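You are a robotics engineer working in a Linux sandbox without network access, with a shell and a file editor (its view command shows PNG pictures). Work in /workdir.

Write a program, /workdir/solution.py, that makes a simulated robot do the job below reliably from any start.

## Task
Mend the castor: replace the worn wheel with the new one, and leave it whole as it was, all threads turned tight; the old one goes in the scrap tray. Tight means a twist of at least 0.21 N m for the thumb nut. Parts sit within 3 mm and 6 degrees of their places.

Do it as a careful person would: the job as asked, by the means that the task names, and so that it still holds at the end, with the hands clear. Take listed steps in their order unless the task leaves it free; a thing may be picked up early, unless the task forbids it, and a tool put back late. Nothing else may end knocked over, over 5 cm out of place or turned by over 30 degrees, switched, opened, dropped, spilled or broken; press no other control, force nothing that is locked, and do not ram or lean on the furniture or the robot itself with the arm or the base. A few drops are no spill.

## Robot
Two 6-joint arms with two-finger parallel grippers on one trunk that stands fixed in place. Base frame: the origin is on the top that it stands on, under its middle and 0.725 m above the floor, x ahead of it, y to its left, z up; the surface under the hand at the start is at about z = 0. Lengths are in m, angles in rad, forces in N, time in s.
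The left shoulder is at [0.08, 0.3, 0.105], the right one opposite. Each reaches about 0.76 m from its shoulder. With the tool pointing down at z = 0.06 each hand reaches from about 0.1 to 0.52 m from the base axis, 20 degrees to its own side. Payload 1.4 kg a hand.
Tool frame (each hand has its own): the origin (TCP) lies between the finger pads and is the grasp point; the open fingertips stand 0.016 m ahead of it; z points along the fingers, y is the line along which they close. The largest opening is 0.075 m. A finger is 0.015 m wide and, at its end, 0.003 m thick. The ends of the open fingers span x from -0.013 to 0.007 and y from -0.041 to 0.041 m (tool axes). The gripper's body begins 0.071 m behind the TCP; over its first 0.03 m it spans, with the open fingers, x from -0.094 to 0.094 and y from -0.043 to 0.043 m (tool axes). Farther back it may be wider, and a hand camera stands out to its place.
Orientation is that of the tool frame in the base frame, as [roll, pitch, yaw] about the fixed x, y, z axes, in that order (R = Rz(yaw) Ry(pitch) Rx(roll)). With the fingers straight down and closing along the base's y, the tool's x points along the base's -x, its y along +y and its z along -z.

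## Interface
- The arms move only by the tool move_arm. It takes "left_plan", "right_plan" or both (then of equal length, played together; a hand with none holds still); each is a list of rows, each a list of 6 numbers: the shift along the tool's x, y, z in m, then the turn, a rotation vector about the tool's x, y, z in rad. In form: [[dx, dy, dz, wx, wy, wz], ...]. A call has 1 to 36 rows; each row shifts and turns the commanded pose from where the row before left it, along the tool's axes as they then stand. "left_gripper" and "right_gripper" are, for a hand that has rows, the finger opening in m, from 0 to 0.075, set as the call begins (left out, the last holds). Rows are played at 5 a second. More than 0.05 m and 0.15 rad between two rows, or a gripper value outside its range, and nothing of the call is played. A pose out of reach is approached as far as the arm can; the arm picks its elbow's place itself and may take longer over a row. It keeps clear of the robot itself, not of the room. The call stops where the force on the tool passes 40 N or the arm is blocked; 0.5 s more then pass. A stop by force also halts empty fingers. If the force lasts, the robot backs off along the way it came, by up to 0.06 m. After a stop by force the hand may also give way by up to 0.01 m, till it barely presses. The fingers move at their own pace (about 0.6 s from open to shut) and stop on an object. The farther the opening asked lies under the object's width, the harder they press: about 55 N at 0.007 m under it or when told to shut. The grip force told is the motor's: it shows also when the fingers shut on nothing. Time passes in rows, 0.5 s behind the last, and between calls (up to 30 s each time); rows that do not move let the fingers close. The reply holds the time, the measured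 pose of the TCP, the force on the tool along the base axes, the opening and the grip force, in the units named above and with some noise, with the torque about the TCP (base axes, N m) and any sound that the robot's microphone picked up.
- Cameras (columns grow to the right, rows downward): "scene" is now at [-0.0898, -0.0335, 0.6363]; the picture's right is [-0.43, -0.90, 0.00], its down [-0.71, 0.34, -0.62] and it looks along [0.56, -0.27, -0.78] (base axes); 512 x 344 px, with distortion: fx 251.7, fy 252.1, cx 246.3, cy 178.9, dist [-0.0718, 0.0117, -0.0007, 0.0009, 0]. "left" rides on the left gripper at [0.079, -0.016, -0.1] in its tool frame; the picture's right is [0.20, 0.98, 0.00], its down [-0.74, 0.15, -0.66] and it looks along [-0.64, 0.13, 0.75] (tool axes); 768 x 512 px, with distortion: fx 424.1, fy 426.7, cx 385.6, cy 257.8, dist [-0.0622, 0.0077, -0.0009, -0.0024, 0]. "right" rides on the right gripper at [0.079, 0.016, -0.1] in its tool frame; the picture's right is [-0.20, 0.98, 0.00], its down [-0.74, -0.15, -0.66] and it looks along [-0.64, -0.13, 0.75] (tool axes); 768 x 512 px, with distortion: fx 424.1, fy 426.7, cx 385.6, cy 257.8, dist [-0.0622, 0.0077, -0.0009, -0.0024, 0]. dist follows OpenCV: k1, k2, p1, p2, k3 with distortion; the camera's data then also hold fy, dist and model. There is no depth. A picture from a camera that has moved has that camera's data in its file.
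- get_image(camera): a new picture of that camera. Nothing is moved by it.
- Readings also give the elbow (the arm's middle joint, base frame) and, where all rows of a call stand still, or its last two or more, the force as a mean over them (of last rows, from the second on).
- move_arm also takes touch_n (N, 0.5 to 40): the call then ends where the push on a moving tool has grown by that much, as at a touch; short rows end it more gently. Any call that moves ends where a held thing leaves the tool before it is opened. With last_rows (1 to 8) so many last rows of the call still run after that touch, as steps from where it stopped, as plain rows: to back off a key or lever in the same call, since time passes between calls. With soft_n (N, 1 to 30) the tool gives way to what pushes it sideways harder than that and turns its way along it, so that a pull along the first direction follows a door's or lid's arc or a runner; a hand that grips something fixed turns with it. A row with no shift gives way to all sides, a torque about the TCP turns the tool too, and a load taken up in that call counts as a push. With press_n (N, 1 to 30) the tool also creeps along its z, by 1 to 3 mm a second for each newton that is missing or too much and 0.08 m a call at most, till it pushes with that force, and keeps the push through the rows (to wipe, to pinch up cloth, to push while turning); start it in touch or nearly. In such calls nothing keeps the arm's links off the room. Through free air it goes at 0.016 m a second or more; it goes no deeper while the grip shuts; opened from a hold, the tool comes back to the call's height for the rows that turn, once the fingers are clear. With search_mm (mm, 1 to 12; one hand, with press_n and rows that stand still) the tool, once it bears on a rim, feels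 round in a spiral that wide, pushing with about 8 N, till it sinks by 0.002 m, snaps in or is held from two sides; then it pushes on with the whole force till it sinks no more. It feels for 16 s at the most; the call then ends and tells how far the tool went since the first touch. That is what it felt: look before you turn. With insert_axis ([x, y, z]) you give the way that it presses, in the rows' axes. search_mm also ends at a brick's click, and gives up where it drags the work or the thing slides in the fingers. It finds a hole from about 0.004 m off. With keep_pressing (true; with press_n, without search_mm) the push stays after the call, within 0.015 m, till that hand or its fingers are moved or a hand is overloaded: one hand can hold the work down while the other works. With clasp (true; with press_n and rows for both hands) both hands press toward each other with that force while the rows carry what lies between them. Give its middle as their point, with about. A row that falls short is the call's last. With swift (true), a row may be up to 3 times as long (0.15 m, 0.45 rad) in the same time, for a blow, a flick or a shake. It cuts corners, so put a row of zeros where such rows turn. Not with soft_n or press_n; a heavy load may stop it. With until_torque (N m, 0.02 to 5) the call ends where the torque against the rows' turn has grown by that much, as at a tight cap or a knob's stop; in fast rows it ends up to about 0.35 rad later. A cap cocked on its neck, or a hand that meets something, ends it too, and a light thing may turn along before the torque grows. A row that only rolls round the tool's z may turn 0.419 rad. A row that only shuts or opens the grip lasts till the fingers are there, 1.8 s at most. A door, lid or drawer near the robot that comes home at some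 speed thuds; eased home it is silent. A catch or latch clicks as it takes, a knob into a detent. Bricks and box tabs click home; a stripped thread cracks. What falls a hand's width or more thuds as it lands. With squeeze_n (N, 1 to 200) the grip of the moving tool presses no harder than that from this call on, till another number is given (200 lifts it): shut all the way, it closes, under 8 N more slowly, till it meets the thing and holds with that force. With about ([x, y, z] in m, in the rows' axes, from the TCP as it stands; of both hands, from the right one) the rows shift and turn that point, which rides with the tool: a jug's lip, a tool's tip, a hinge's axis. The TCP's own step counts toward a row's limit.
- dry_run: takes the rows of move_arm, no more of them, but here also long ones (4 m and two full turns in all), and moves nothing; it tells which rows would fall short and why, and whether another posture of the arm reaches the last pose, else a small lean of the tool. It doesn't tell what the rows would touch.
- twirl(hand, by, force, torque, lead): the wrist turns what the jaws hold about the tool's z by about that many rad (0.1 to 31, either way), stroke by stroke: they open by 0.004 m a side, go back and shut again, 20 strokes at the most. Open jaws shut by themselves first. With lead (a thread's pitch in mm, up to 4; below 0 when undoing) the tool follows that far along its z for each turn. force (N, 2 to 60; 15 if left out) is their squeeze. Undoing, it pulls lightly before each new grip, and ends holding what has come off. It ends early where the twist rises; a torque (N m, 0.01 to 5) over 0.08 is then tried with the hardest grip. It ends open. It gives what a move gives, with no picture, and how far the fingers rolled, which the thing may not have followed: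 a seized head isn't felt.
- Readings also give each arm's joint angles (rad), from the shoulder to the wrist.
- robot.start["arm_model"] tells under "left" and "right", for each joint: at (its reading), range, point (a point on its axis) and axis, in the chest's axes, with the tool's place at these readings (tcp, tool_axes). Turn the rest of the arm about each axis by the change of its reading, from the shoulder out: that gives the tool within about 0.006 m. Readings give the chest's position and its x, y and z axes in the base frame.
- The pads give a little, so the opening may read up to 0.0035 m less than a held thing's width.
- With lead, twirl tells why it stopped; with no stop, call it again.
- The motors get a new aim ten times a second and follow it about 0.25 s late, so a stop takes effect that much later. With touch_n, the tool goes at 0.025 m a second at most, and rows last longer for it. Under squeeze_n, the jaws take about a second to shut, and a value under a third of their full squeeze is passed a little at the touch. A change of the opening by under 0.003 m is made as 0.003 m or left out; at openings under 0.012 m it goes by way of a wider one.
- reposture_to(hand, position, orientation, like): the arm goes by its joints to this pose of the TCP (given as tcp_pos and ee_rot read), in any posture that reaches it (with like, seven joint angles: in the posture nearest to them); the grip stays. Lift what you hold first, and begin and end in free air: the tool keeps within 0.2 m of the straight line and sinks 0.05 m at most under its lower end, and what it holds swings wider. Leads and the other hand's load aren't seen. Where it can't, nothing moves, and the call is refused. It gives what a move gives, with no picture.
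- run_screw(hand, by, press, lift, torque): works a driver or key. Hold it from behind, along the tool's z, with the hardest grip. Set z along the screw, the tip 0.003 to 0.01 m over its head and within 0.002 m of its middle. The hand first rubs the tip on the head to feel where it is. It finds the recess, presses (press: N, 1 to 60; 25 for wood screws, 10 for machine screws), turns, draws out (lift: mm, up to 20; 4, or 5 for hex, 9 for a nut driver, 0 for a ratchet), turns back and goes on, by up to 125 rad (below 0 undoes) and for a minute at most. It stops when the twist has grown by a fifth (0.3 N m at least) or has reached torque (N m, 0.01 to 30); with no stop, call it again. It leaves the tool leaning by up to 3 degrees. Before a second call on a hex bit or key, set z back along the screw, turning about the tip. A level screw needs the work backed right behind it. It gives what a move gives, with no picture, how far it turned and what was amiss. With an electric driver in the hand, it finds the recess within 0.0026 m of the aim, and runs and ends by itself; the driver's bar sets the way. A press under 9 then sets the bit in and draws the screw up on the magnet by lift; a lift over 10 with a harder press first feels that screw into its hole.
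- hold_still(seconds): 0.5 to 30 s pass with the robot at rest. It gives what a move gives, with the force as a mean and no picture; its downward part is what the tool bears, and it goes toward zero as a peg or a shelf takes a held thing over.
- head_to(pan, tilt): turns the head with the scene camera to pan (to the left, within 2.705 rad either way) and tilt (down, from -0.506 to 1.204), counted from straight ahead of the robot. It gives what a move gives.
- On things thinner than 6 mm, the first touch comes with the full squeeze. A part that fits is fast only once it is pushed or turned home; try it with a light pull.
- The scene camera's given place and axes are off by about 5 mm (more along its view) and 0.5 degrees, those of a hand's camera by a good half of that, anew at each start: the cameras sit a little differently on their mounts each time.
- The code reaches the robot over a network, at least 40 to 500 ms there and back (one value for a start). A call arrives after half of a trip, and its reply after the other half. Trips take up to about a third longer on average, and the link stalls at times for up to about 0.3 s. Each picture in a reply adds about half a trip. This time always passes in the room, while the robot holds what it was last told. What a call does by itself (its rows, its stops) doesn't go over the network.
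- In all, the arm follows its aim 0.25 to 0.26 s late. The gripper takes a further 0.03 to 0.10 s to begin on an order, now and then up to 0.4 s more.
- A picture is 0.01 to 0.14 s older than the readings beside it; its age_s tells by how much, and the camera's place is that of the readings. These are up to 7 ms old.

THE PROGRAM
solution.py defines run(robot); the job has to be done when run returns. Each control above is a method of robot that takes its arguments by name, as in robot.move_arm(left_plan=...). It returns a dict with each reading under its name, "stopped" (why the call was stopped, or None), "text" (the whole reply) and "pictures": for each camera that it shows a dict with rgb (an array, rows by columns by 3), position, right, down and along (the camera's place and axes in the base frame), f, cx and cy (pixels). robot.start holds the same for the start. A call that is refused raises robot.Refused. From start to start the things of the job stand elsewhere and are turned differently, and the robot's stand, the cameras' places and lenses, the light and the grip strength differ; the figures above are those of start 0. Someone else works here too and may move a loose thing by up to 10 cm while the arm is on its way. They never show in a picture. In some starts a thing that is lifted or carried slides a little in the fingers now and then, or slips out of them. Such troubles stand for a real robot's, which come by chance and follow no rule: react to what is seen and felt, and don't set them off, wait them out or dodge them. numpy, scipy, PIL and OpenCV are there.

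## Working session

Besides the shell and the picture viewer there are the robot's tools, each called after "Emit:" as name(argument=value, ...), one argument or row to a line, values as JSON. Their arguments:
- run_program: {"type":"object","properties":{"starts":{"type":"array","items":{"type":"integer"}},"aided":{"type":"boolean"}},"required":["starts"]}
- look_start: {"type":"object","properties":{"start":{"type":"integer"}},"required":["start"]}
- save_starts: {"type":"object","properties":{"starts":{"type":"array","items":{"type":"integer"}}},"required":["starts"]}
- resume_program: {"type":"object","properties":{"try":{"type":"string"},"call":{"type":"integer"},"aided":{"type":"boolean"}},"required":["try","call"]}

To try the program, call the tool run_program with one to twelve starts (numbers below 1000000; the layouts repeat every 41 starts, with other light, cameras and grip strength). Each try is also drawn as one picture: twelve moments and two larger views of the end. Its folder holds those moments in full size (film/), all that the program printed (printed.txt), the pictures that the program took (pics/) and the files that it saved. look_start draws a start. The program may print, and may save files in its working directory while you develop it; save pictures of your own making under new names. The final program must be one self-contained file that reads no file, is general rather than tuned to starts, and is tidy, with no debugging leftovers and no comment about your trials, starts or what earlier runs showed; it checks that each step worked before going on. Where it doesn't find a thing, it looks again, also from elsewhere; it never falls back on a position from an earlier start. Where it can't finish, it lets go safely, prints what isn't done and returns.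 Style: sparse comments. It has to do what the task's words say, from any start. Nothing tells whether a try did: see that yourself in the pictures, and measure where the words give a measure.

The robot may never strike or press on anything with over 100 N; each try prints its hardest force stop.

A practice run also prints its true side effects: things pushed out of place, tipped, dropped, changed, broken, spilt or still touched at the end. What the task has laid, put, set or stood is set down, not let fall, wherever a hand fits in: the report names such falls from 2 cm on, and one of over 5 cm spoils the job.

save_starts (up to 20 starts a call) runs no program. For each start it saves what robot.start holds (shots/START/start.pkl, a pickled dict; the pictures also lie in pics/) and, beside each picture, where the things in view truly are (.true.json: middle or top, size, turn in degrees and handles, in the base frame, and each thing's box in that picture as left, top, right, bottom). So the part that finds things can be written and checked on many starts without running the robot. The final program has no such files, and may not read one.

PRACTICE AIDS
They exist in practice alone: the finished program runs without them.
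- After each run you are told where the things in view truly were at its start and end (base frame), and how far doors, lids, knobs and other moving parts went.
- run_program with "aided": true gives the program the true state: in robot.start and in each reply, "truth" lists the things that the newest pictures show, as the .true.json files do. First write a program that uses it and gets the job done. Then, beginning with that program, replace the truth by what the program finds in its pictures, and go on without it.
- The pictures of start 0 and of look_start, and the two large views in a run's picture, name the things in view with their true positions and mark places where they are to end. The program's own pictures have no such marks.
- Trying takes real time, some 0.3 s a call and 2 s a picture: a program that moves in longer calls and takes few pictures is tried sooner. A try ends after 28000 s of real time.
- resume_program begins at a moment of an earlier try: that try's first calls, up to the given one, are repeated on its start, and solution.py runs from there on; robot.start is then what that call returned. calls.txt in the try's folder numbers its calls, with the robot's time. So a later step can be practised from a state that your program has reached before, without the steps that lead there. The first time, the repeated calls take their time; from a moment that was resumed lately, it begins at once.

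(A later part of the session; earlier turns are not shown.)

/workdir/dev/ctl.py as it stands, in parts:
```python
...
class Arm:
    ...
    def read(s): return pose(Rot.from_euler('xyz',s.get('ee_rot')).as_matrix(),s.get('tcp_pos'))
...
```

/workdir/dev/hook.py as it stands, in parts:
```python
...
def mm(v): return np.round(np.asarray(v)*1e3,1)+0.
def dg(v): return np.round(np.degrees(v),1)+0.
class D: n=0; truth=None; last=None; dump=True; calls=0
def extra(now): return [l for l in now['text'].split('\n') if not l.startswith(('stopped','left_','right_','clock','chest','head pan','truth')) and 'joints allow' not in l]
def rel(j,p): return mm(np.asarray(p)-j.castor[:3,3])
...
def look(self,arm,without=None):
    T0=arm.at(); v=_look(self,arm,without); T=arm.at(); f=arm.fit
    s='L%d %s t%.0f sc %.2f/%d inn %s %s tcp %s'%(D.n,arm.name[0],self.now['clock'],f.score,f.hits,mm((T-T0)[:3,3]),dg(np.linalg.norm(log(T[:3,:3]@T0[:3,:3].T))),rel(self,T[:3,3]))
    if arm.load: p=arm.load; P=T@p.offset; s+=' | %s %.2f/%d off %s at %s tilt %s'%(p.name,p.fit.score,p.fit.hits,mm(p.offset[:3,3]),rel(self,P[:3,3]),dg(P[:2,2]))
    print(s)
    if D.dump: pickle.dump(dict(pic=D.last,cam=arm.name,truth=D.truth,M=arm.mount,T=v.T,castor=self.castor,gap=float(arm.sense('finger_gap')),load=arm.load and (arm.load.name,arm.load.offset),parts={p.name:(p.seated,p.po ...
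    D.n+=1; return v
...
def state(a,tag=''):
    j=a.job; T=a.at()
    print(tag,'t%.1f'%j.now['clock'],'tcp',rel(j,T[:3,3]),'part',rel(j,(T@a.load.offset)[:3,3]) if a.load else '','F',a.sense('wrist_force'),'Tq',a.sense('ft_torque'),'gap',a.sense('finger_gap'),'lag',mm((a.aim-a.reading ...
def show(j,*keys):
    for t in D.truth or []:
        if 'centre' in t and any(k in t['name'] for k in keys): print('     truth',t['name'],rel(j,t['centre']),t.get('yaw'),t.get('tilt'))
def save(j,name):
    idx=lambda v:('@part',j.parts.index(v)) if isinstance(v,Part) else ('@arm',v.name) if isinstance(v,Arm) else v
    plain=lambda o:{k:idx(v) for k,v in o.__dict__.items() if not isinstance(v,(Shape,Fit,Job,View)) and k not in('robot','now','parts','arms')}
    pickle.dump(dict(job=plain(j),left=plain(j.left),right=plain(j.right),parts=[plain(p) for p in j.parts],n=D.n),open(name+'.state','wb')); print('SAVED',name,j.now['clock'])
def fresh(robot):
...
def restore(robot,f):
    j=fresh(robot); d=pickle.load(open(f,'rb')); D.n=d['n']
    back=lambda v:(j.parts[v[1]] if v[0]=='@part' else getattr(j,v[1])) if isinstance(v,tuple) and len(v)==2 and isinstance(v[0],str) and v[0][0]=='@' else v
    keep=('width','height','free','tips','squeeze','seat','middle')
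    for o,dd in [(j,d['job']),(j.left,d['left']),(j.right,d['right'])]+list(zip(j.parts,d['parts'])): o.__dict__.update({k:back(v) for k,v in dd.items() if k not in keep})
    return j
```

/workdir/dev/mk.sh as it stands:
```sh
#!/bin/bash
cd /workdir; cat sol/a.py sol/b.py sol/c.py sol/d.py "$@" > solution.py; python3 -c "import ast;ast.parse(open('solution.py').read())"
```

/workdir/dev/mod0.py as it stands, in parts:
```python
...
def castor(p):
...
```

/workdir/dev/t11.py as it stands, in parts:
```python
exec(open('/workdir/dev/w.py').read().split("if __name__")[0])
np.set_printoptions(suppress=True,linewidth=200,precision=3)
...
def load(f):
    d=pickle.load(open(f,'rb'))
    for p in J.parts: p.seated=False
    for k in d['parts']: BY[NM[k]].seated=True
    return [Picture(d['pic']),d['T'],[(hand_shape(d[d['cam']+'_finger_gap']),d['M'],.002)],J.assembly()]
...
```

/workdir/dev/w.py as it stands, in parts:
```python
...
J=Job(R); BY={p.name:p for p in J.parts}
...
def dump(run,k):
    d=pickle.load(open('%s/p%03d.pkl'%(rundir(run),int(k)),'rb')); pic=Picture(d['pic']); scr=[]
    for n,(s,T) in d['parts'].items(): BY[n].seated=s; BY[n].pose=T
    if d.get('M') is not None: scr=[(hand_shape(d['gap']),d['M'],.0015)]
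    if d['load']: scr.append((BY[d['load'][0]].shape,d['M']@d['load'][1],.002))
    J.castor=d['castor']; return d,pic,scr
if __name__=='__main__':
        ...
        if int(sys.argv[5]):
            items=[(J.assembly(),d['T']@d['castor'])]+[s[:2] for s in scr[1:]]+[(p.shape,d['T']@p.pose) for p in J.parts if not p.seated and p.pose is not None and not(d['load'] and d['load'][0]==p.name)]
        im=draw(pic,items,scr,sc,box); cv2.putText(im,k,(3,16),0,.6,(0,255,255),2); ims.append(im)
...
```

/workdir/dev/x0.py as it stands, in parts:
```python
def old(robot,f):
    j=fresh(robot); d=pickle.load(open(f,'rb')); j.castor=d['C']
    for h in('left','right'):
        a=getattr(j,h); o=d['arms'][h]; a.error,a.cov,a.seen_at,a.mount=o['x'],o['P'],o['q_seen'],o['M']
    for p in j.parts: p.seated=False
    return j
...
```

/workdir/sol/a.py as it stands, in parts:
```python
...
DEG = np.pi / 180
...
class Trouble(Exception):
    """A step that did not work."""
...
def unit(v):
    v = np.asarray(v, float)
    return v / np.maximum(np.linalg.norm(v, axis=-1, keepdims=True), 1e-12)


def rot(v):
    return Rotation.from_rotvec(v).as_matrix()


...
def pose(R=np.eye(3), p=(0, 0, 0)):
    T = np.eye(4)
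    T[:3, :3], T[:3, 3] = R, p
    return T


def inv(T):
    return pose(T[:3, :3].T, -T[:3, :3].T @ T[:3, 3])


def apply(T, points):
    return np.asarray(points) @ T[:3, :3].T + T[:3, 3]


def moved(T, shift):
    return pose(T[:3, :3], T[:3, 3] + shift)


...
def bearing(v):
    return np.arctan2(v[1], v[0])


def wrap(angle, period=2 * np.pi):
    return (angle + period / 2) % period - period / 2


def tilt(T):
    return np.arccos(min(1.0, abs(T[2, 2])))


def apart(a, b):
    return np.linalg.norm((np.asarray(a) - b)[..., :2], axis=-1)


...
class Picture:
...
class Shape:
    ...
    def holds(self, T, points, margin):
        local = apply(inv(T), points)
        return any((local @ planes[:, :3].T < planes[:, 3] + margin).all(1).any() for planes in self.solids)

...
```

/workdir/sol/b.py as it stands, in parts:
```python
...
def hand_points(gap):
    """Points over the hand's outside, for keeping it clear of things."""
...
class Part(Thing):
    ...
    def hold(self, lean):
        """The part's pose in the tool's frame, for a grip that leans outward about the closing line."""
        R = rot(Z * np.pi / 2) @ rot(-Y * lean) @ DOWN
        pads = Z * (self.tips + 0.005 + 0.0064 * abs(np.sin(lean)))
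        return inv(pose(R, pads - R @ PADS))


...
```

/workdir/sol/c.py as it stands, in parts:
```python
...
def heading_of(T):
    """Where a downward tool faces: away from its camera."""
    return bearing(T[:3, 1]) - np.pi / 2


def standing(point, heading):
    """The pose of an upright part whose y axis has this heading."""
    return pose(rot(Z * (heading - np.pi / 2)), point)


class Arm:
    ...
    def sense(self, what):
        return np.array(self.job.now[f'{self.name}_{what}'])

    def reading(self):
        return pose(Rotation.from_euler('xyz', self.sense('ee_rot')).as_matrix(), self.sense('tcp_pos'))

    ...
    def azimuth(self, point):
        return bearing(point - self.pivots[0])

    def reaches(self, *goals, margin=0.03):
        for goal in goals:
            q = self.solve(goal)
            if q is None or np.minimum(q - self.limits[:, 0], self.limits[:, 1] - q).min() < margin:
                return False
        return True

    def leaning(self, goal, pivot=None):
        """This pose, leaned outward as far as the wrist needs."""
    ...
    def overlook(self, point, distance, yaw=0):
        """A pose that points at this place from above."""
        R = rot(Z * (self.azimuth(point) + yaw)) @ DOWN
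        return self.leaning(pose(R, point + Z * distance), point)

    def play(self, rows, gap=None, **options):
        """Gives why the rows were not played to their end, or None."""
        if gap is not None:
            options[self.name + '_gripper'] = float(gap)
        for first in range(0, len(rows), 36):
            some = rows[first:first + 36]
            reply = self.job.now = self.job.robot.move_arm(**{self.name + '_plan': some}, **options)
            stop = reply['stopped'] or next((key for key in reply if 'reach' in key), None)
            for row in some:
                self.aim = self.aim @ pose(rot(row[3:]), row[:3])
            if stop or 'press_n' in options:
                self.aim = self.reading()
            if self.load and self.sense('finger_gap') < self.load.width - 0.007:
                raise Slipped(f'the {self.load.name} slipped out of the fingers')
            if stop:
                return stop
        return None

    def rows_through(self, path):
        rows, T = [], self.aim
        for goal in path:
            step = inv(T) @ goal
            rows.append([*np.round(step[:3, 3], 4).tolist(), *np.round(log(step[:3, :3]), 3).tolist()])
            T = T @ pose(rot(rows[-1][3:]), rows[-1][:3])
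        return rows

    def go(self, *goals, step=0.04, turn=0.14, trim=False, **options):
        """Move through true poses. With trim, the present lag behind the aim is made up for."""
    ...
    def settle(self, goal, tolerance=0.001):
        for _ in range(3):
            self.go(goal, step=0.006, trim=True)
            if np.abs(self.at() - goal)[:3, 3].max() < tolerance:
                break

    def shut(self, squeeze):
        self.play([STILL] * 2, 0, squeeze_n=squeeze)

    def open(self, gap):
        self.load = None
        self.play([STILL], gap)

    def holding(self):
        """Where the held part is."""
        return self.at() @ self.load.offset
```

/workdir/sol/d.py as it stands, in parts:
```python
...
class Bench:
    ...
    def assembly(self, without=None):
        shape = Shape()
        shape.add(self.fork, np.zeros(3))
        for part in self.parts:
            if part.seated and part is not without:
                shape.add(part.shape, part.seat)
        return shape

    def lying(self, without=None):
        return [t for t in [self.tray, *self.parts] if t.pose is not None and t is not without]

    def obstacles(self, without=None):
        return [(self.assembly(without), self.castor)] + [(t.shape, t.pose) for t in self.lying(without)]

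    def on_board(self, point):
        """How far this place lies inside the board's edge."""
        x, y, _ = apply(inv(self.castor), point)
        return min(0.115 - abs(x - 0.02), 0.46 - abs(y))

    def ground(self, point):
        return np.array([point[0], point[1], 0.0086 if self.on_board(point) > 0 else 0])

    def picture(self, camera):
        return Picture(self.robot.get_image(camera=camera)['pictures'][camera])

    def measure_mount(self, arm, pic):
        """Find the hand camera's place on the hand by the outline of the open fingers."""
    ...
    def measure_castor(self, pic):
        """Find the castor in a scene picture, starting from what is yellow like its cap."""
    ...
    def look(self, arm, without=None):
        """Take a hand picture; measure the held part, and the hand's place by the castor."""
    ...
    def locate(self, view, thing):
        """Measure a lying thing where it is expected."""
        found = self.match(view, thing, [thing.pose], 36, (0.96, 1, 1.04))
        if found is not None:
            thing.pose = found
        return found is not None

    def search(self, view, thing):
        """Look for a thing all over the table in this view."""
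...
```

```bash
cd /workdir; cat > sol/e.py <<'E'
# ---------------------------------------------------------------- the job

class Job(Bench):
    HIGH = 0.148

    def __init__(self, robot):
        super().__init__(robot)
        self.busy = None

    # ---- moving about

    def raised(self, arm, T):
        """This pose, high enough for the hand and its load to pass over the castor."""
        hang = 0.016
        if arm.load:
            hang = arm.load.tips + 0.016 + 0.15 * arm.load.radius
        return arm.leaning(moved(T, Z * max(0, self.HIGH + hang - T[2, 3])))

    def travel(self, arm, goal, gap=None):
        if self.busy not in (None, arm):
            self.rest(self.busy)
        self.busy, here = arm, arm.at()
        if apart(here[:3, 3], goal[:3, 3]) > 0.025 or abs(wrap(heading_of(goal) - heading_of(here))) > 0.5:
            top = self.raised(arm, here)
            if top[2, 3] > here[2, 3] + 0.004:
                low = moved(here, Z * min(0.03, top[2, 3] - here[2, 3]))
                arm.must(arm.go(arm.leaning(low), top, step=0.025))
            arm.must(arm.go(self.raised(arm, goal), gap=gap))
        arm.must(arm.go(goal, step=0.02, gap=gap))

    def rest(self, arm):
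        shoulder = arm.pivots[0]
        self.busy = arm
        self.travel(arm, arm.overlook(shoulder * [1, 1.15, 0] + 0.16 * X, 0.17))
        self.busy = None

    def clear(self, T, gap, part, margin):
        points = apply(T, hand_points(gap))
        return (apart(points, 0).min() > 0.06 and apply(inv(self.castor), points)[:, 0].max() < 0.22
                and not any(shape.holds(place, points, margin) for shape, place in self.obstacles(part)))

    # ---- finding

    def survey(self):
        for arm in self.arms:
            pic = Picture(self.robot.start['pictures'][arm.name])
            for _ in range(3):
                if self.measure_mount(arm, pic):
                    break
                self.rest(arm)
                pic = self.picture(arm.name)
            else:
                raise Trouble(f'the {arm.name} camera does not show the fingers')
        for arm in self.arms:
            self.rest(arm)
        for pan, down in ((0, 1.0), (-0.4, 1.0), (0.4, 1.0), (0, 0.7)):
            self.now = self.robot.head_to(pan=pan, tilt=down)
            view = self.measure_castor(self.picture('scene'))
            if view:
                break
        else:
            raise Trouble('the castor was not found')
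        self.search(view, self.new)
        self.search(view, self.tray)
        for arm, thing in ((self.left, self.new), (self.right, self.tray)):
            self.calibrate(arm)
            self.find(thing)

    def calibrate(self, arm):
        target = apply(self.castor, (0, -0.03, 0.08))
        target -= 0.03 * unit((target - arm.pivots[0]) * [1, 1, 0])
        good = 0
        for yaw, distance in ((0, 0.14), (-50, 0.12), (50, 0.12), (0, 0.11), (-25, 0.15), (25, 0.15)):
            self.travel(arm, arm.overlook(target, distance if good else max(distance, 0.14), yaw * DEG))
            self.look(arm)
            good += arm.fit.score > 0.5
            if good == 3:
                return
        raise Trouble(f'the {arm.name} camera does not show the castor')

    def inspect(self, point):
        """A view of this place on the table, from the nearer hand."""
        arm = next((a for a in self.arms if a.load), None)
        arm = arm or min(self.arms, key=lambda a: apart(a.pivots[0], point))
        out = (point - arm.pivots[0]) * [1, 1, 0]
        target = arm.pivots[0] * [1, 1, 0] + unit(out) * np.clip(np.linalg.norm(out) - 0.03, 0.16, 0.45)
        self.travel(arm, self.raised(arm, arm.overlook(target, 0.18)))
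        return self.look(arm)

    def find(self, thing):
        """Look for a thing where it was last seen, then all over the bench."""
        hint = self.castor[:3, 3] if thing.pose is None else thing.pose[:3, 3]
        places = [apply(self.castor, (x, y, 0)) for x in (-0.13, 0.04) for y in np.linspace(-0.42, 0.42, 7)]
        places = [p for p in places if apart(p, 0) > 0.15]
        for place in [hint] * (thing.pose is not None) + sorted(places, key=lambda p: apart(p, hint)):
            view = self.inspect(place)
            if thing.pose is not None and self.locate(view, thing) and thing.fit.score > 0.6:
                return
            if self.search(view, thing) and self.locate(self.inspect(thing.pose[:3, 3]), thing):
                return
        thing.pose = None
        raise Trouble(f'the {thing.name} was not found')

    # ---- planning

    def seat(self, part, z=None):
        """The part's pose on its stud."""
        return self.castor @ pose(p=[*part.seat[:2], part.seat[2] if z is None else z])

    def facing(self, arm, part, P, offset, rise, margin=0.007):
        """P, turned about its own axis so that the hand fits there and can lift the part. Else None."""
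        ahead = arm.azimuth(P[:3, 3]) - bearing(P[:3, 1])
        turns = ahead + np.array([0, 30, -30, 60, -60, 90, -90]) * DEG
        if part is self.plate:
            turns = sorted((0, np.pi), key=lambda turn: abs(wrap(turn - ahead)))
        for turn in turns:
            Q = P @ pose(rot(Z * turn))
            G = Q @ inv(offset)
            if arm.reaches(G, moved(G, Z * rise), margin=0.04) and self.clear(G, part.gap, part, margin):
                return Q

    def on_stud(self, arm, part, offset):
        return self.facing(arm, part, self.seat(part), offset, part.free + 0.01 - part.seat[2], -0.002)

    def plan(self, part):
        """The arm and the grip with the least lean that serve the stud and the other end of the way."""
        start = self.seat(part) if part.seated else part.pose
        other = self.tray.pose if part is self.worn else part.pose
        for margin in (0.007, 0.002, -0.003):
            for lean in np.arange(0, 36, 3) * DEG:
                for arm in sorted(self.arms, key=lambda a: apart(a.pivots[0], start[:3, 3])):
                    offset = part.hold(lean)
                    Q = self.on_stud(arm, part, offset)
                    if part is self.worn and self.facing(arm, part, moved(other, Z * 0.004), offset, 0.04) is None:
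                        continue
                    if not part.seated and (Q is not None or part is self.worn):
                        Q = self.facing(arm, part, start, offset, 0.035, margin)
                    if Q is not None:
                        return arm, offset, Q
        raise Trouble(f'no hand can get at the {part.name}')

    def parking(self, arm):
        """A free, level place near the castor for the held part."""
        part = arm.load
        spots = [apply(self.castor, (x, y, 0)) for x in np.arange(-0.19, 0.05, 0.015)
                 for y in np.arange(-0.4, 0.41, 0.02)]
        home = self.seat(part)[:3, 3]
        for spot in sorted(spots, key=lambda p: apart(p, home) + 0.3 * apart(p, arm.pivots[0])):
            if (abs(self.on_board(spot)) < part.radius + 0.008 or apart(spot, 0) < 0.14
                    or apart(spot, arm.pivots[0]) < 0.17
                    or any(apart(spot, t.pose[:3, 3]) < part.radius + t.radius + 0.04 for t in self.lying())
                    or self.assembly().holds(self.castor, [spot + Z * z for z in (0.015, 0.06)], part.radius + 0.03)):
                continue
            Q = self.facing(arm, part, pose(p=self.ground(spot)), part.offset, 0.04, 0.02)
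            if Q is not None:
                return Q
        raise Trouble(f'there is no room to put the {part.name} down')

    # ---- handling

    def pick(self, part):
        """Take hold of a part, on its stud or on the table."""
        for _ in range(6):
            arm, offset, Q = self.plan(part)
            rises = [part.height - part.tips + 0.012, 0.006, 0]
            self.travel(arm, arm.leaning(moved(Q @ inv(offset), Z * rises[0])), part.gap)
            for rise in rises[1:] + [None]:
                view = self.look(arm)
                if not part.seated:
                    if not self.locate(view, part):
                        if not self.search(view, part):
                            self.find(part)
                        break
                    if apart(Q[:3, 3], part.pose[:3, 3]) > 0.02:
                        break
                    Q = self.alike(part, part.pose, Q)
                if rise is not None:
                    arm.settle(moved(Q @ inv(offset), Z * rise))
            else:
                arm.shut(part.squeeze)
                if -0.005 < arm.sense('finger_gap') - part.width < 0.002:
                    arm.load, part.offset, part.pose = part, inv(arm.at()) @ Q, None
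                    return arm
                arm.open(part.gap)
                arm.go(arm.leaning(moved(arm.at(), Z * rises[0])), step=0.01)
        raise Trouble(f'the {part.name} could not be gripped')

    def alike(self, part, P, Q):
        """P, turned about its own axis as near to Q as the part's symmetry lets it."""
        turn = bearing((inv(P) @ Q)[:3, 0])
        return P @ pose(rot(Z * (np.round(turn / np.pi) * np.pi if part is self.plate else turn)))

    def lift(self, arm, height):
        """Raise the held part straight up. Tells whether it came along."""
        start = arm.at()
        rises = np.linspace(0, height, int(height / 0.012) + 2)[1:]
        arm.go(*(arm.leaning(moved(start, Z * rise)) for rise in rises), step=0.005, trim=True)
        return (arm.at() - start)[2, 3] > height - 0.006

    def lower(self, arm, P, low, step):
        """Lower the held part along the upright through P, till its underside is at low or it bears."""
        least, top = 0.002, arm.holding()[2, 3]
        for z in np.r_[np.arange(top - step, low, -step), low]:
            goal = moved(P, Z * (z - P[2, 3])) @ inv(arm.load.offset)
            lag = (arm.aim - arm.reading())[:3, 3] * [1, 1, 0]
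            stop = arm.go(moved(goal, lag), step=0.004)
            behind = (arm.at() - goal)[2, 3]
            least = min(least, behind)
            if stop or behind > least + 0.0025:
                return False
        return True

    def let_go(self, arm):
        part = arm.load
        arm.go(moved(arm.at(), -0.0005 * Z))
        arm.open(part.gap)
        arm.go(arm.leaning(moved(arm.at(), Z * (part.height - part.tips + 0.012))), step=0.008, trim=True)

    def set_down(self, arm, Q):
        part = arm.load
        self.travel(arm, arm.leaning(moved(Q, Z * 0.012) @ inv(part.offset)))
        self.look(arm)
        arm.settle(moved(Q, Z * 0.006) @ inv(part.offset), 0.002)
        self.lower(arm, Q, Q[2, 3] - 0.012, 0.003)
        part.pose = moved(Q, (arm.holding() - Q)[:3, 3] * [1, 1, 0])
        self.let_go(arm)
        if not self.locate(self.look(arm), part):
            self.find(part)

    def take_off(self, part):
        arm = self.pick(part)
        part.seated = False
        self.look(arm)
        if not self.lift(arm, part.free + 0.009 - arm.holding()[2, 3]):
            raise Trouble(f'the {part.name} does not come off')
        self.look(arm)
        return arm

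    def scrap(self, arm):
        for _ in range(3):
            place = self.tray.pose[:3, 3] + Z * 0.004
            Q = self.facing(arm, self.worn, pose(p=place), self.worn.offset, 0.04, 0)
            self.travel(arm, arm.leaning(moved(Q, Z * 0.05) @ inv(self.worn.offset)))
            if not self.locate(self.look(arm), self.tray):
                self.find(self.tray)
            elif apart(place, self.tray.pose[:3, 3]) < 0.008:
                return self.set_down(arm, Q)
        raise Trouble('the scrap tray does not stay in its place')

    def thread_on(self, arm, low):
        """Bring the held part over its stud and lower it to this height."""
        part = arm.load
        P = self.on_stud(arm, part, part.offset)
        at = lambda z: moved(P, Z * (z - P[2, 3])) @ inv(part.offset)
        self.travel(arm, arm.leaning(at(part.free + 0.012)))
        for rise in (0.006, 0.003):
            self.look(arm)
            arm.settle(at(part.free + rise), 0.0007)
        self.look(arm)
        self.lower(arm, P, low - 0.006, 0.002)
        return arm.holding()[2, 3] < low + 0.003

    def put_on(self, part):
        arm = self.pick(part)
        self.look(arm)
        self.lift(arm, 0.02)
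        self.look(arm)
        if not self.thread_on(arm, part.seat[2]):
            raise Trouble(f'the {part.name} does not go on')
        part.seated = True
        self.let_go(arm)
        self.look(arm)

    # ---- threads

    def nut_grip(self, arm, nut, z, yaw):
        point = self.seat(nut, z)[:3, 3]
        return arm.leaning(standing(point, arm.azimuth(point) + yaw * DEG) @ inv(nut.hold(0)))

    def swing(self, arm, nut, z, start, end, climb=0.0, pace=8, **options):
        """Turn the hand about the stud from one yaw to another, in degrees."""
        count = int(np.ceil(abs(end - start) / pace))
        path = [self.nut_grip(arm, nut, z + climb * k / count, start + (end - start) * k / count)
                for k in range(1, count + 1)]
        if pace > 8:
            options.update(swift=True, turn=0.44)
        return arm.go(*path, **{'turn': 0.149, **options})

    def unscrew(self, nut):
        arm = min(self.arms, key=lambda a: apart(a.pivots[0], self.seat(nut)[:3, 3]))
        z, yaw = nut.seat[2], 0
        self.travel(arm, self.nut_grip(arm, nut, z + 0.025, 0), nut.gap)
        for rise in (0.008, 0):
            self.look(arm)
            arm.settle(self.nut_grip(arm, nut, z + rise, 0))
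        for stroke in range(18):
            self.swing(arm, nut, z, yaw, -105, pace=21)
            arm.shut(nut.squeeze)
            self.swing(arm, nut, z, -105, 105, 0.0007, pace=15 if stroke else 8)
            z, yaw = min(z + 0.0007, nut.seat[2] + 0.008), 105
            if stroke >= 9:
                before = arm.at()[2, 3]
                arm.go(self.nut_grip(arm, nut, z + 0.004, yaw), step=0.002)
                free = arm.at()[2, 3] - before > 0.0022
                state(arm, 'test %d %.1f' % (stroke, (arm.at()[2, 3] - before) * 1e3))
                arm.go(self.nut_grip(arm, nut, z, yaw), step=0.002)
            arm.open(nut.width + 0.012)
            if stroke >= 9 and free:
                self.swing(arm, nut, z, yaw, 0, pace=21)
                nut.seat = nut.seat + Z * 0.008
                return
        raise Trouble(f'the {nut.name} does not come loose')


def run(robot):
    pass
E
python3 - <<'E'
s=open('/workdir/sol/c.py').read()
s=s.replace('''    def rows_through''','''    def must(self, stop):
        if stop:
            raise Trouble(f'the {self.name} arm was stopped: {stop}')

    def rows_through''')
open('/workdir/sol/c.py','w').write(s)
s=open('/workdir/dev/hook.py').read()
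s=s.replace("for p in self.parts}),open","for p in self.parts},seats={p.name:p.seat for p in self.parts},tray=self.tray.pose),open")
s=s.replace("parts=[plain(p) for p in j.parts],n=D.n","parts=[plain(p) for p in j.parts+[j.tray]],n=D.n").replace("zip(j.parts,d['parts'])","zip(j.parts+[j.tray],d['parts'])").replace("'squeeze','seat','middle')","'squeeze','middle','gap','radius')")
s=s[:s.index('def old(')]
s+='''
def _wrap(name,fmt):
    f=getattr(Job,name)
    def g(self,*a,**k):
        r=f(self,*a,**k)
        try: print(fmt(self,r,*a))
        except Exception as e: print('fmt',name,e)
        return r
    setattr(Job,name,g)
def _th(j,r,v,t): return '   %s %s'%(t.name,'NOT FOUND' if not r else '%.2f/%d at %s tilt %s hd %s'%(t.fit.score if t.fit else -1,t.fit.hits if t.fit else -1,rel(j,t.pose[:3,3]),dg(t.pose[:2,2]),dg(bearing(t.pose[:3,1]))))
_wrap('locate',lambda j,r,v,t:'  loc'+_th(j,r,v,t)); _wrap('search',lambda j,r,v,t:'  search'+_th(j,r,v,t))
_wrap('plan',lambda j,r,p:'PLAN %s %s lean %s at %s yaw %s'%(p.name,r[0].name,dg(tilt(r[1])),rel(j,r[2][:3,3]),dg(wrap(bearing(r[2][:3,1])-r[0].azimuth(r[2][:3,3])))))
_wrap('parking',lambda j,r,a:'PARK %s yaw %s'%(rel(j,r[:3,3]),dg(wrap(bearing(r[:3,1])-a.azimuth(r[:3,3])))))
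_wrap('lower',lambda j,r,a,*_:'  lower %s -> %s F %s'%(r,rel(j,a.holding()[:3,3]),a.sense('wrist_force')))
_wrap('lift',lambda j,r,a,*_:'  lift %s -> %s F %s'%(r,rel(j,a.holding()[:3,3]),a.sense('wrist_force')))
_wrap('pick',lambda j,r,p:'  picked gap %.1f off %s'%(r.sense('finger_gap')*1e3,mm(p.offset[:3,3])))
def yaw(a): T=a.at(); return dg(wrap(heading_of(T)-a.azimuth(T[:3,3])))
'''
open('/workdir/dev/hook.py','w').write(s)
s=open('/workdir/dev/w.py').read()
s=s.replace("'abcd'","'abcde'").replace("    J.castor=d['castor'];","    for n,v in d.get('seats',{}).items(): BY[n].seat=v\n    J.tray.pose=d.get('tray'); J.castor=d['castor'];").replace("for p in J.parts if not p.seated","for p in J.parts+[J.tray] if not p.seated")
open('/workdir/dev/w.py','w').write(s)
E
sed -i 's#sol/d.py#sol/d.py sol/e.py#' dev/mk.sh
cat > dev/e8.py <<'E'
def run(robot):
    j=Job(robot); j.survey(); save(j,'survey')
    for p in (j.cap,j.axle_nut,j.rear_nut,j.plate,j.spacer):
        if 'nut' in p.name: j.unscrew(p)
        a=j.take_off(p); show(j,p.name.split()[-1])
        if 'nut' in p.name: p.seat=p.seat-Z*.008
        j.set_down(a,j.parking(a)); show(j,p.name.split()[-1]); save(j,p.name.replace(' ','_')+'_off')
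    j.scrap(j.take_off(j.worn)); save(j,'scrapped')
    for p in (j.new,j.spacer,j.plate): j.put_on(p); show(j,p.name.split()[-1]); save(j,p.name.replace(' ','_')+'_on')
E
dev/mk.sh dev/hook.py dev/e8.py
```

```text
Traceback (most recent call last):
  File "<stdin>", line 11, in <module>
ValueError: substring not found
```

Emit:
run_program(
  starts=[3],
  aided=true,
)

```text
start 3: the program crashed; ended at 57 s after 34 calls; force stops 0; side effects: none; picture: runs/016_start3/film.png
truly, at the start (base frame, m): new wheel middle [0.257, 0.381, 0.031], turned -5.0 degrees; side plate middle [0.3, -0.059, 0.099], turned -90.0 degrees; thumb nut middle [0.3, -0.103, 0.111], turned -90.0 degrees; thumb nut middle [0.3, -0.015, 0.111], turned -90.0 degrees; yellow axle cap middle [0.3, -0.015, 0.126], turned -90.0 degrees; worn wheel middle [0.3, -0.015, 0.059], turned -90.0 degrees; scrap tray top [0.31, -0.35, 0.013], turned -90.0 degrees; scrap tray middle [0.31, -0.35, 0.023], turned -90.0 degrees; castor fork in its holder middle [0.3, -0.078, 0.068], turned -90.0 degrees; repair board middle [0.32, -0.015, 0.005], turned -90.0 degrees; ginger sweet carton back flap middle [0.365, -0.645, 0.215], turned to 106.0 degrees (shut 0.0, open 108.0); castor leaflet middle [0.628, 0.012, 0.133], turned -90.0 degrees; yut throwing stick middle [0.43, 0.682, 0.046], turned -90.0 degrees; yut throwing stick middle [0.43, 0.714, 0.046], turned -90.0 degrees; game tray middle [0.43, 0.73, 0.05], turned -180.0 degrees
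truly, at the end (base frame, m): new wheel middle [0.257, 0.381, 0.031], turned -5.0 degrees; side plate middle [0.3, -0.059, 0.099], turned -90.0 degrees; thumb nut middle [0.3, -0.103, 0.111], turned -90.0 degrees; thumb nut middle [0.3, -0.015, 0.111], turned -90.0 degrees; yellow axle cap middle [0.3, -0.015, 0.126], turned -90.0 degrees; worn wheel middle [0.3, -0.015, 0.059], turned -90.0 degrees; scrap tray top [0.31, -0.35, 0.013], turned -90.0 degrees; scrap tray middle [0.31, -0.35, 0.023], turned -90.0 degrees; castor fork in its holder middle [0.3, -0.078, 0.068], turned -90.0 degrees; ginger sweet carton back flap middle [0.365, -0.645, 0.215], turned to 106.0 degrees (shut 0.0, open 108.0); repair board middle [0.32, -0.015, 0.005], turned -90.0 degrees; yut throwing stick middle [0.43, 0.682, 0.046], turned -90.0 degrees; ginger sweet carton middle [0.365, -0.78, 0.125], turned 0.0 degrees
truly, parts that move: ginger sweet carton back flap turns from 0 (shut) to 108 (open) degrees: 106 at the start, 106 to 106 on the way, 106 at the end
L0 l t22 sc 0.79/700 inn [ 4.8  9.2 -1.6] 2.5 tcp [-37.4  36.3 213.4]
L1 l t27 sc 0.74/657 inn [ 1.4  1.  -0.8] 0.3 tcp [-30.6  15.9 197.5]
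L2 l t32 sc 0.73/678 inn [-0.5 -1.4  0.7] 0.3 tcp [-33.   14.  196.5]
L3 l t36 sc 0.62/37 inn [0. 0. 0.] 0.0 tcp [-84.8 378.4 180.3]
L4 r t42 sc 0.74/734 inn [ 5.8 -1.7 -2.3] 6.5 tcp [-36.5 -79.5 212.8]
L5 r t47 sc 0.77/764 inn [-0.1  1.6  0.2] 0.2 tcp [-27.5 -57.  199.6]
L6 r t51 sc 0.76/670 inn [ 0.3 -1.6 -0.5] 0.2 tcp [-30.  -63.5 198.9]
L7 r t56 sc 0.82/107 inn [-0.6  0.9 -0.8] 0.4 tcp [ -20.9 -330.1  179.8]
Traceback (most recent call last):
  File "solution.py", line 1211, in run
    j=Job(robot); j.survey(); save(j,'survey')
                              ~~~~^^^^^^^^^^^^
  File "solution.py", line 1201, in save
    pickle.dump(dict(job=plain(j),left=plain(j.left),right=plain(j.right),parts=[plain(p) for p in j.parts],n=D.n),open(name+'.state','wb')); print('SAVED',name,j.now['clock'])
    ~~~~~~~~~~~^^^^^^^^^^^^^^^^^^^^^^^^^^^^^^^^^^^^^^^^^^^^^^^^^^^^^^^^^^^^^^^^^^^^^^^^^^^^^^^^^^^^^^^^^^^^^^^^^^^^^^^^^^^^^^^^^^^^^^^^^^^^^
_pickle.PicklingError: Can't pickle <class '<run_path>.Thing'>: import of module '<run_path>' failed
```

```bash
cd /workdir; python3 - <<'E'
s=open('/workdir/dev/hook.py').read()
s=s.replace("for p in self.parts}),open","for p in self.parts},seats={p.name:p.seat for p in self.parts},tray=self.tray.pose),open")
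s=s.replace("parts=[plain(p) for p in j.parts],n=D.n","parts=[plain(p) for p in j.parts+[j.tray]],n=D.n").replace("zip(j.parts,d['parts'])","zip(j.parts+[j.tray],d['parts'])").replace("'squeeze','seat','middle')","'squeeze','middle','gap','radius')").replace("'parts','arms')","'parts','arms','tray')")
s+='''
def _wrap(name,fmt):
    f=getattr(Job,name)
    def g(self,*a,**k):
        r=f(self,*a,**k)
        try: print(fmt(self,r,*a))
        except Exception as e: print('fmt',name,e)
        return r
    setattr(Job,name,g)
def _th(j,r,v,t): return '   %s %s'%(t.name,'NOT FOUND' if not r else '%.2f/%d at %s tilt %s hd %s'%(t.fit.score if t.fit else -1,t.fit.hits if t.fit else -1,rel(j,t.pose[:3,3]),dg(t.pose[:2,2]),dg(bearing(t.pose[:3,1]))))
_wrap('locate',lambda j,r,v,t:'  loc'+_th(j,r,v,t)); _wrap('search',lambda j,r,v,t:'  search'+_th(j,r,v,t))
_wrap('plan',lambda j,r,p:'PLAN %s %s lean %s at %s yaw %s'%(p.name,r[0].name,dg(tilt(r[1])),rel(j,r[2][:3,3]),dg(wrap(bearing(r[2][:3,1])-r[0].azimuth(r[2][:3,3])))))
_wrap('parking',lambda j,r,a:'PARK %s yaw %s'%(rel(j,r[:3,3]),dg(wrap(bearing(r[:3,1])-a.azimuth(r[:3,3])))))
_wrap('lower',lambda j,r,a,*_:'  lower %s -> %s F %s'%(r,rel(j,a.holding()[:3,3]),a.sense('wrist_force')))
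_wrap('lift',lambda j,r,a,*_:'  lift %s -> %s F %s'%(r,rel(j,a.holding()[:3,3]),a.sense('wrist_force')))
_wrap('pick',lambda j,r,p:'  picked gap %.1f off %s'%(r.sense('finger_gap')*1e3,mm(p.offset[:3,3])))
def yaw(a): T=a.at(); return dg(wrap(heading_of(T)-a.azimuth(T[:3,3])))
'''
s=s.replace("""print('     truth',t['name'],rel(j,t['centre']),t.get('yaw'),t.get('tilt'))""","""print('     truth',t['name'],mm(np.array(t['centre'])-D.axle(j)),t.get('yaw'),t.get('tilt'))""")
s=s.replace("def extra(now)","""def _axle(j):
    for t in D.truth or []:
        if 'fork' in t['name']: D.ax=np.array([t['centre'][0],t['centre'][1]+.063,0])
    return getattr(D,'ax',j.castor[:3,3])
D.axle=_axle
def extra(now)""")
open('/workdir/dev/hook.py','w').write(s)
s=open('/workdir/dev/w.py').read()
s=s.replace("'abcd'","'abcde'").replace("    J.castor=d['castor'];","    for n,v in d.get('seats',{}).items(): BY[n].seat=v\n    J.tray.pose=d.get('tray'); J.castor=d['castor'];").replace("for p in J.parts if not p.seated","for p in J.parts+[J.tray] if not p.seated")
open('/workdir/dev/w.py','w').write(s)
E
dev/mk.sh dev/hook.py dev/e8.py
```

```text
(no output)
```

Emit:
run_program(
  starts=[3],
  aided=true,
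)

```text
start 3: the program crashed; ended at 554 s after 373 calls; force stops 0; side effects: castor wheel is still touched; picture: runs/017_start3/film.png
truly, at the start (base frame, m): new wheel middle [0.257, 0.381, 0.031], turned -5.0 degrees; side plate middle [0.3, -0.059, 0.099], turned -90.0 degrees; thumb nut middle [0.3, -0.103, 0.111], turned -90.0 degrees; thumb nut middle [0.3, -0.015, 0.111], turned -90.0 degrees; yellow axle cap middle [0.3, -0.015, 0.126], turned -90.0 degrees; worn wheel middle [0.3, -0.015, 0.059], turned -90.0 degrees; scrap tray top [0.31, -0.35, 0.013], turned -90.0 degrees; scrap tray middle [0.31, -0.35, 0.023], turned -90.0 degrees; castor fork in its holder middle [0.3, -0.078, 0.068], turned -90.0 degrees; repair board middle [0.32, -0.015, 0.005], turned -90.0 degrees; ginger sweet carton back flap middle [0.365, -0.645, 0.215], turned to 106.0 degrees (shut 0.0, open 108.0); castor leaflet middle [0.628, 0.012, 0.133], turned -90.0 degrees; yut throwing stick middle [0.43, 0.682, 0.046], turned -90.0 degrees; yut throwing stick middle [0.43, 0.714, 0.046], turned -90.0 degrees; game tray middle [0.43, 0.73, 0.05], turned -180.0 degrees
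truly, at the end (base frame, m): new wheel middle [0.3, -0.015, 0.073], turned -80.0 degrees; white spacer middle [0.184, -0.195, 0.006], turned -101.0 degrees; side plate middle [0.128, 0.13, 0.005], turned -92.0 degrees; thumb nut middle [0.142, 0.008, 0.007], turned 104.0 degrees; thumb nut middle [0.14, -0.075, 0.007], turned 15.0 degrees; yellow axle cap middle [0.17, -0.135, 0.008], turned -114.0 degrees; worn wheel middle [0.311, -0.351, 0.035], turned -150.0 degrees; scrap tray top [0.31, -0.35, 0.013], turned -90.0 degrees; repair board middle [0.32, -0.015, 0.005], turned -90.0 degrees; castor fork in its holder middle [0.3, -0.078, 0.068], turned -90.0 degrees; scrap tray middle [0.31, -0.35, 0.023], turned -90.0 degrees; castor leaflet middle [0.628, 0.012, 0.133], turned -90.0 degrees; ginger sweet carton back flap middle [0.365, -0.645, 0.215], turned to 106.0 degrees (shut 0.0, open 108.0); ginger sweet carton left flap middle [0.274, -0.78, 0.216], turned to 100.0 degrees (shut 0.0, open 108.0)
truly, parts that move: ginger sweet carton back flap turns from 0 (shut) to 108 (open) degrees: 106 at the start, 106 to 106 on the way, 106 at the end; ginger sweet carton left flap turns from 0 (shut) to 108 (open) degrees: 100 at the start, 100 to 100 on the way, 100 at the end
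[ 5.9 -0.2 48.4] at [   7.3 -336.7   59.6] tilt [0.7 0. ]
  loc   scrap tray 0.91/41 at [  15.5 -336.     5.8] tilt [0.1 0.9] hd 90.4
L53 r t475 sc 0.88/34 inn [0. 0. 0.] 0.0 tcp [   6.6 -336.7   71.1] | worn wheel 0.86/356 off [ 5.9 -0.2 48.4] at [   8.  -337.1   22.3] tilt [0.4 0.1]
  lower False -> [  13.5 -336.8   10.9] F [-2.4  0.5 21.7]
L54 r t483 sc 0.93/44 inn [ 0.   0.9 -0.2] 0.2 tcp [   6.9 -335.7   81.8]
  loc   worn wheel 0.84/377 at [  14.  -335.6   12.6] tilt [0.2 0.4] hd -9.1
SAVED scrapped 483.2
PLAN new wheel left lean 15.0 at [-49.9 394.8   7.6] yaw 0.0
L55 l t491 sc 0.42/19 inn [0. 0. 0.] 0.0 tcp [-51.6 391.8  80.1]
  loc   new wheel 0.86/350 at [-47.4 393.6   8. ] tilt [ 1.1 -1.1] hd 89.4
L56 l t495 sc 0.39/16 inn [0. 0. 0.] 0.0 tcp [-49.9 391.2  61.5]
  loc   new wheel 0.81/319 at [-46.7 393.    7.7] tilt [ 1.1 -1.1] hd 92.5
L57 l t498 sc 0.38/16 inn [0. 0. 0.] 0.0 tcp [-48.5 391.3  56.6]
  loc   new wheel 0.71/275 at [-46.2 393.2   7.7] tilt [ 1.1 -1.1] hd 96.4
  picked gap 34.0 off [ 9.9 -0.4 48. ]
L58 l t501 sc 0.61/12 inn [0. 0. 0.] 0.0 tcp [-48.3 391.   56.6] | new wheel 0.83/313 off [ 9.  -0.1 49.2] at [-45.4 394.    6.8] tilt [ 1.  -1.2]
  lift True -> [-45.9 393.1  25.6] F [ 0.1 -0.7 -3.7]
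L59 l t503 sc 0.48/9 inn [0. 0. 0.] 0.0 tcp [-48.6 390.2  75.4] | new wheel 0.83/313 off [ 9.  -0.1 49.2] at [-45.9 393.1  25.6] tilt [ 1.3 -1.1]
L60 l t511 sc 0.78/99 inn [ 0.9  1.  -0.8] 0.4 tcp [ -2.8   6.  186.4] | new wheel 0.85/321 off [ 9.  -0.1 49.2] at [ -0.2   3.2 136.6] tilt [ 0.3 -0.6]
L61 l t513 sc 0.78/99 inn [ 1.   0.7 -0.2] 0.0 tcp [ -1.9   4.1 183.2] | new wheel 0.85/322 off [ 9.  -0.1 49.2] at [  0.9   0.8 133.4] tilt [0.1 0. ]
L62 l t517 sc 0.78/99 inn [-0.7 -0.4  0.1] 0.2 tcp [ -3.5   3.2 180.9] | new wheel 0.85/322 off [ 9.  -0.1 49.2] at [ -0.5  -0.1 131.1] tilt [-0.3  0.1]
  lower False -> [ 0.6 -1.4 51.8] F [ 4.3 -6.   3.6]
Traceback (most recent call last):
  File "solution.py", line 1240, in run
    for p in (j.new,j.spacer,j.plate): j.put_on(p); show(j,p.name.split()[-1]); save(j,p.name.replace(' ','_')+'_on')
                                       ~~~~~~~~^^^
  File "solution.py", line 1116, in put_on
    raise Trouble(f'the {part.name} does not go on')
<run_path>.Trouble: the new wheel does not go on
```

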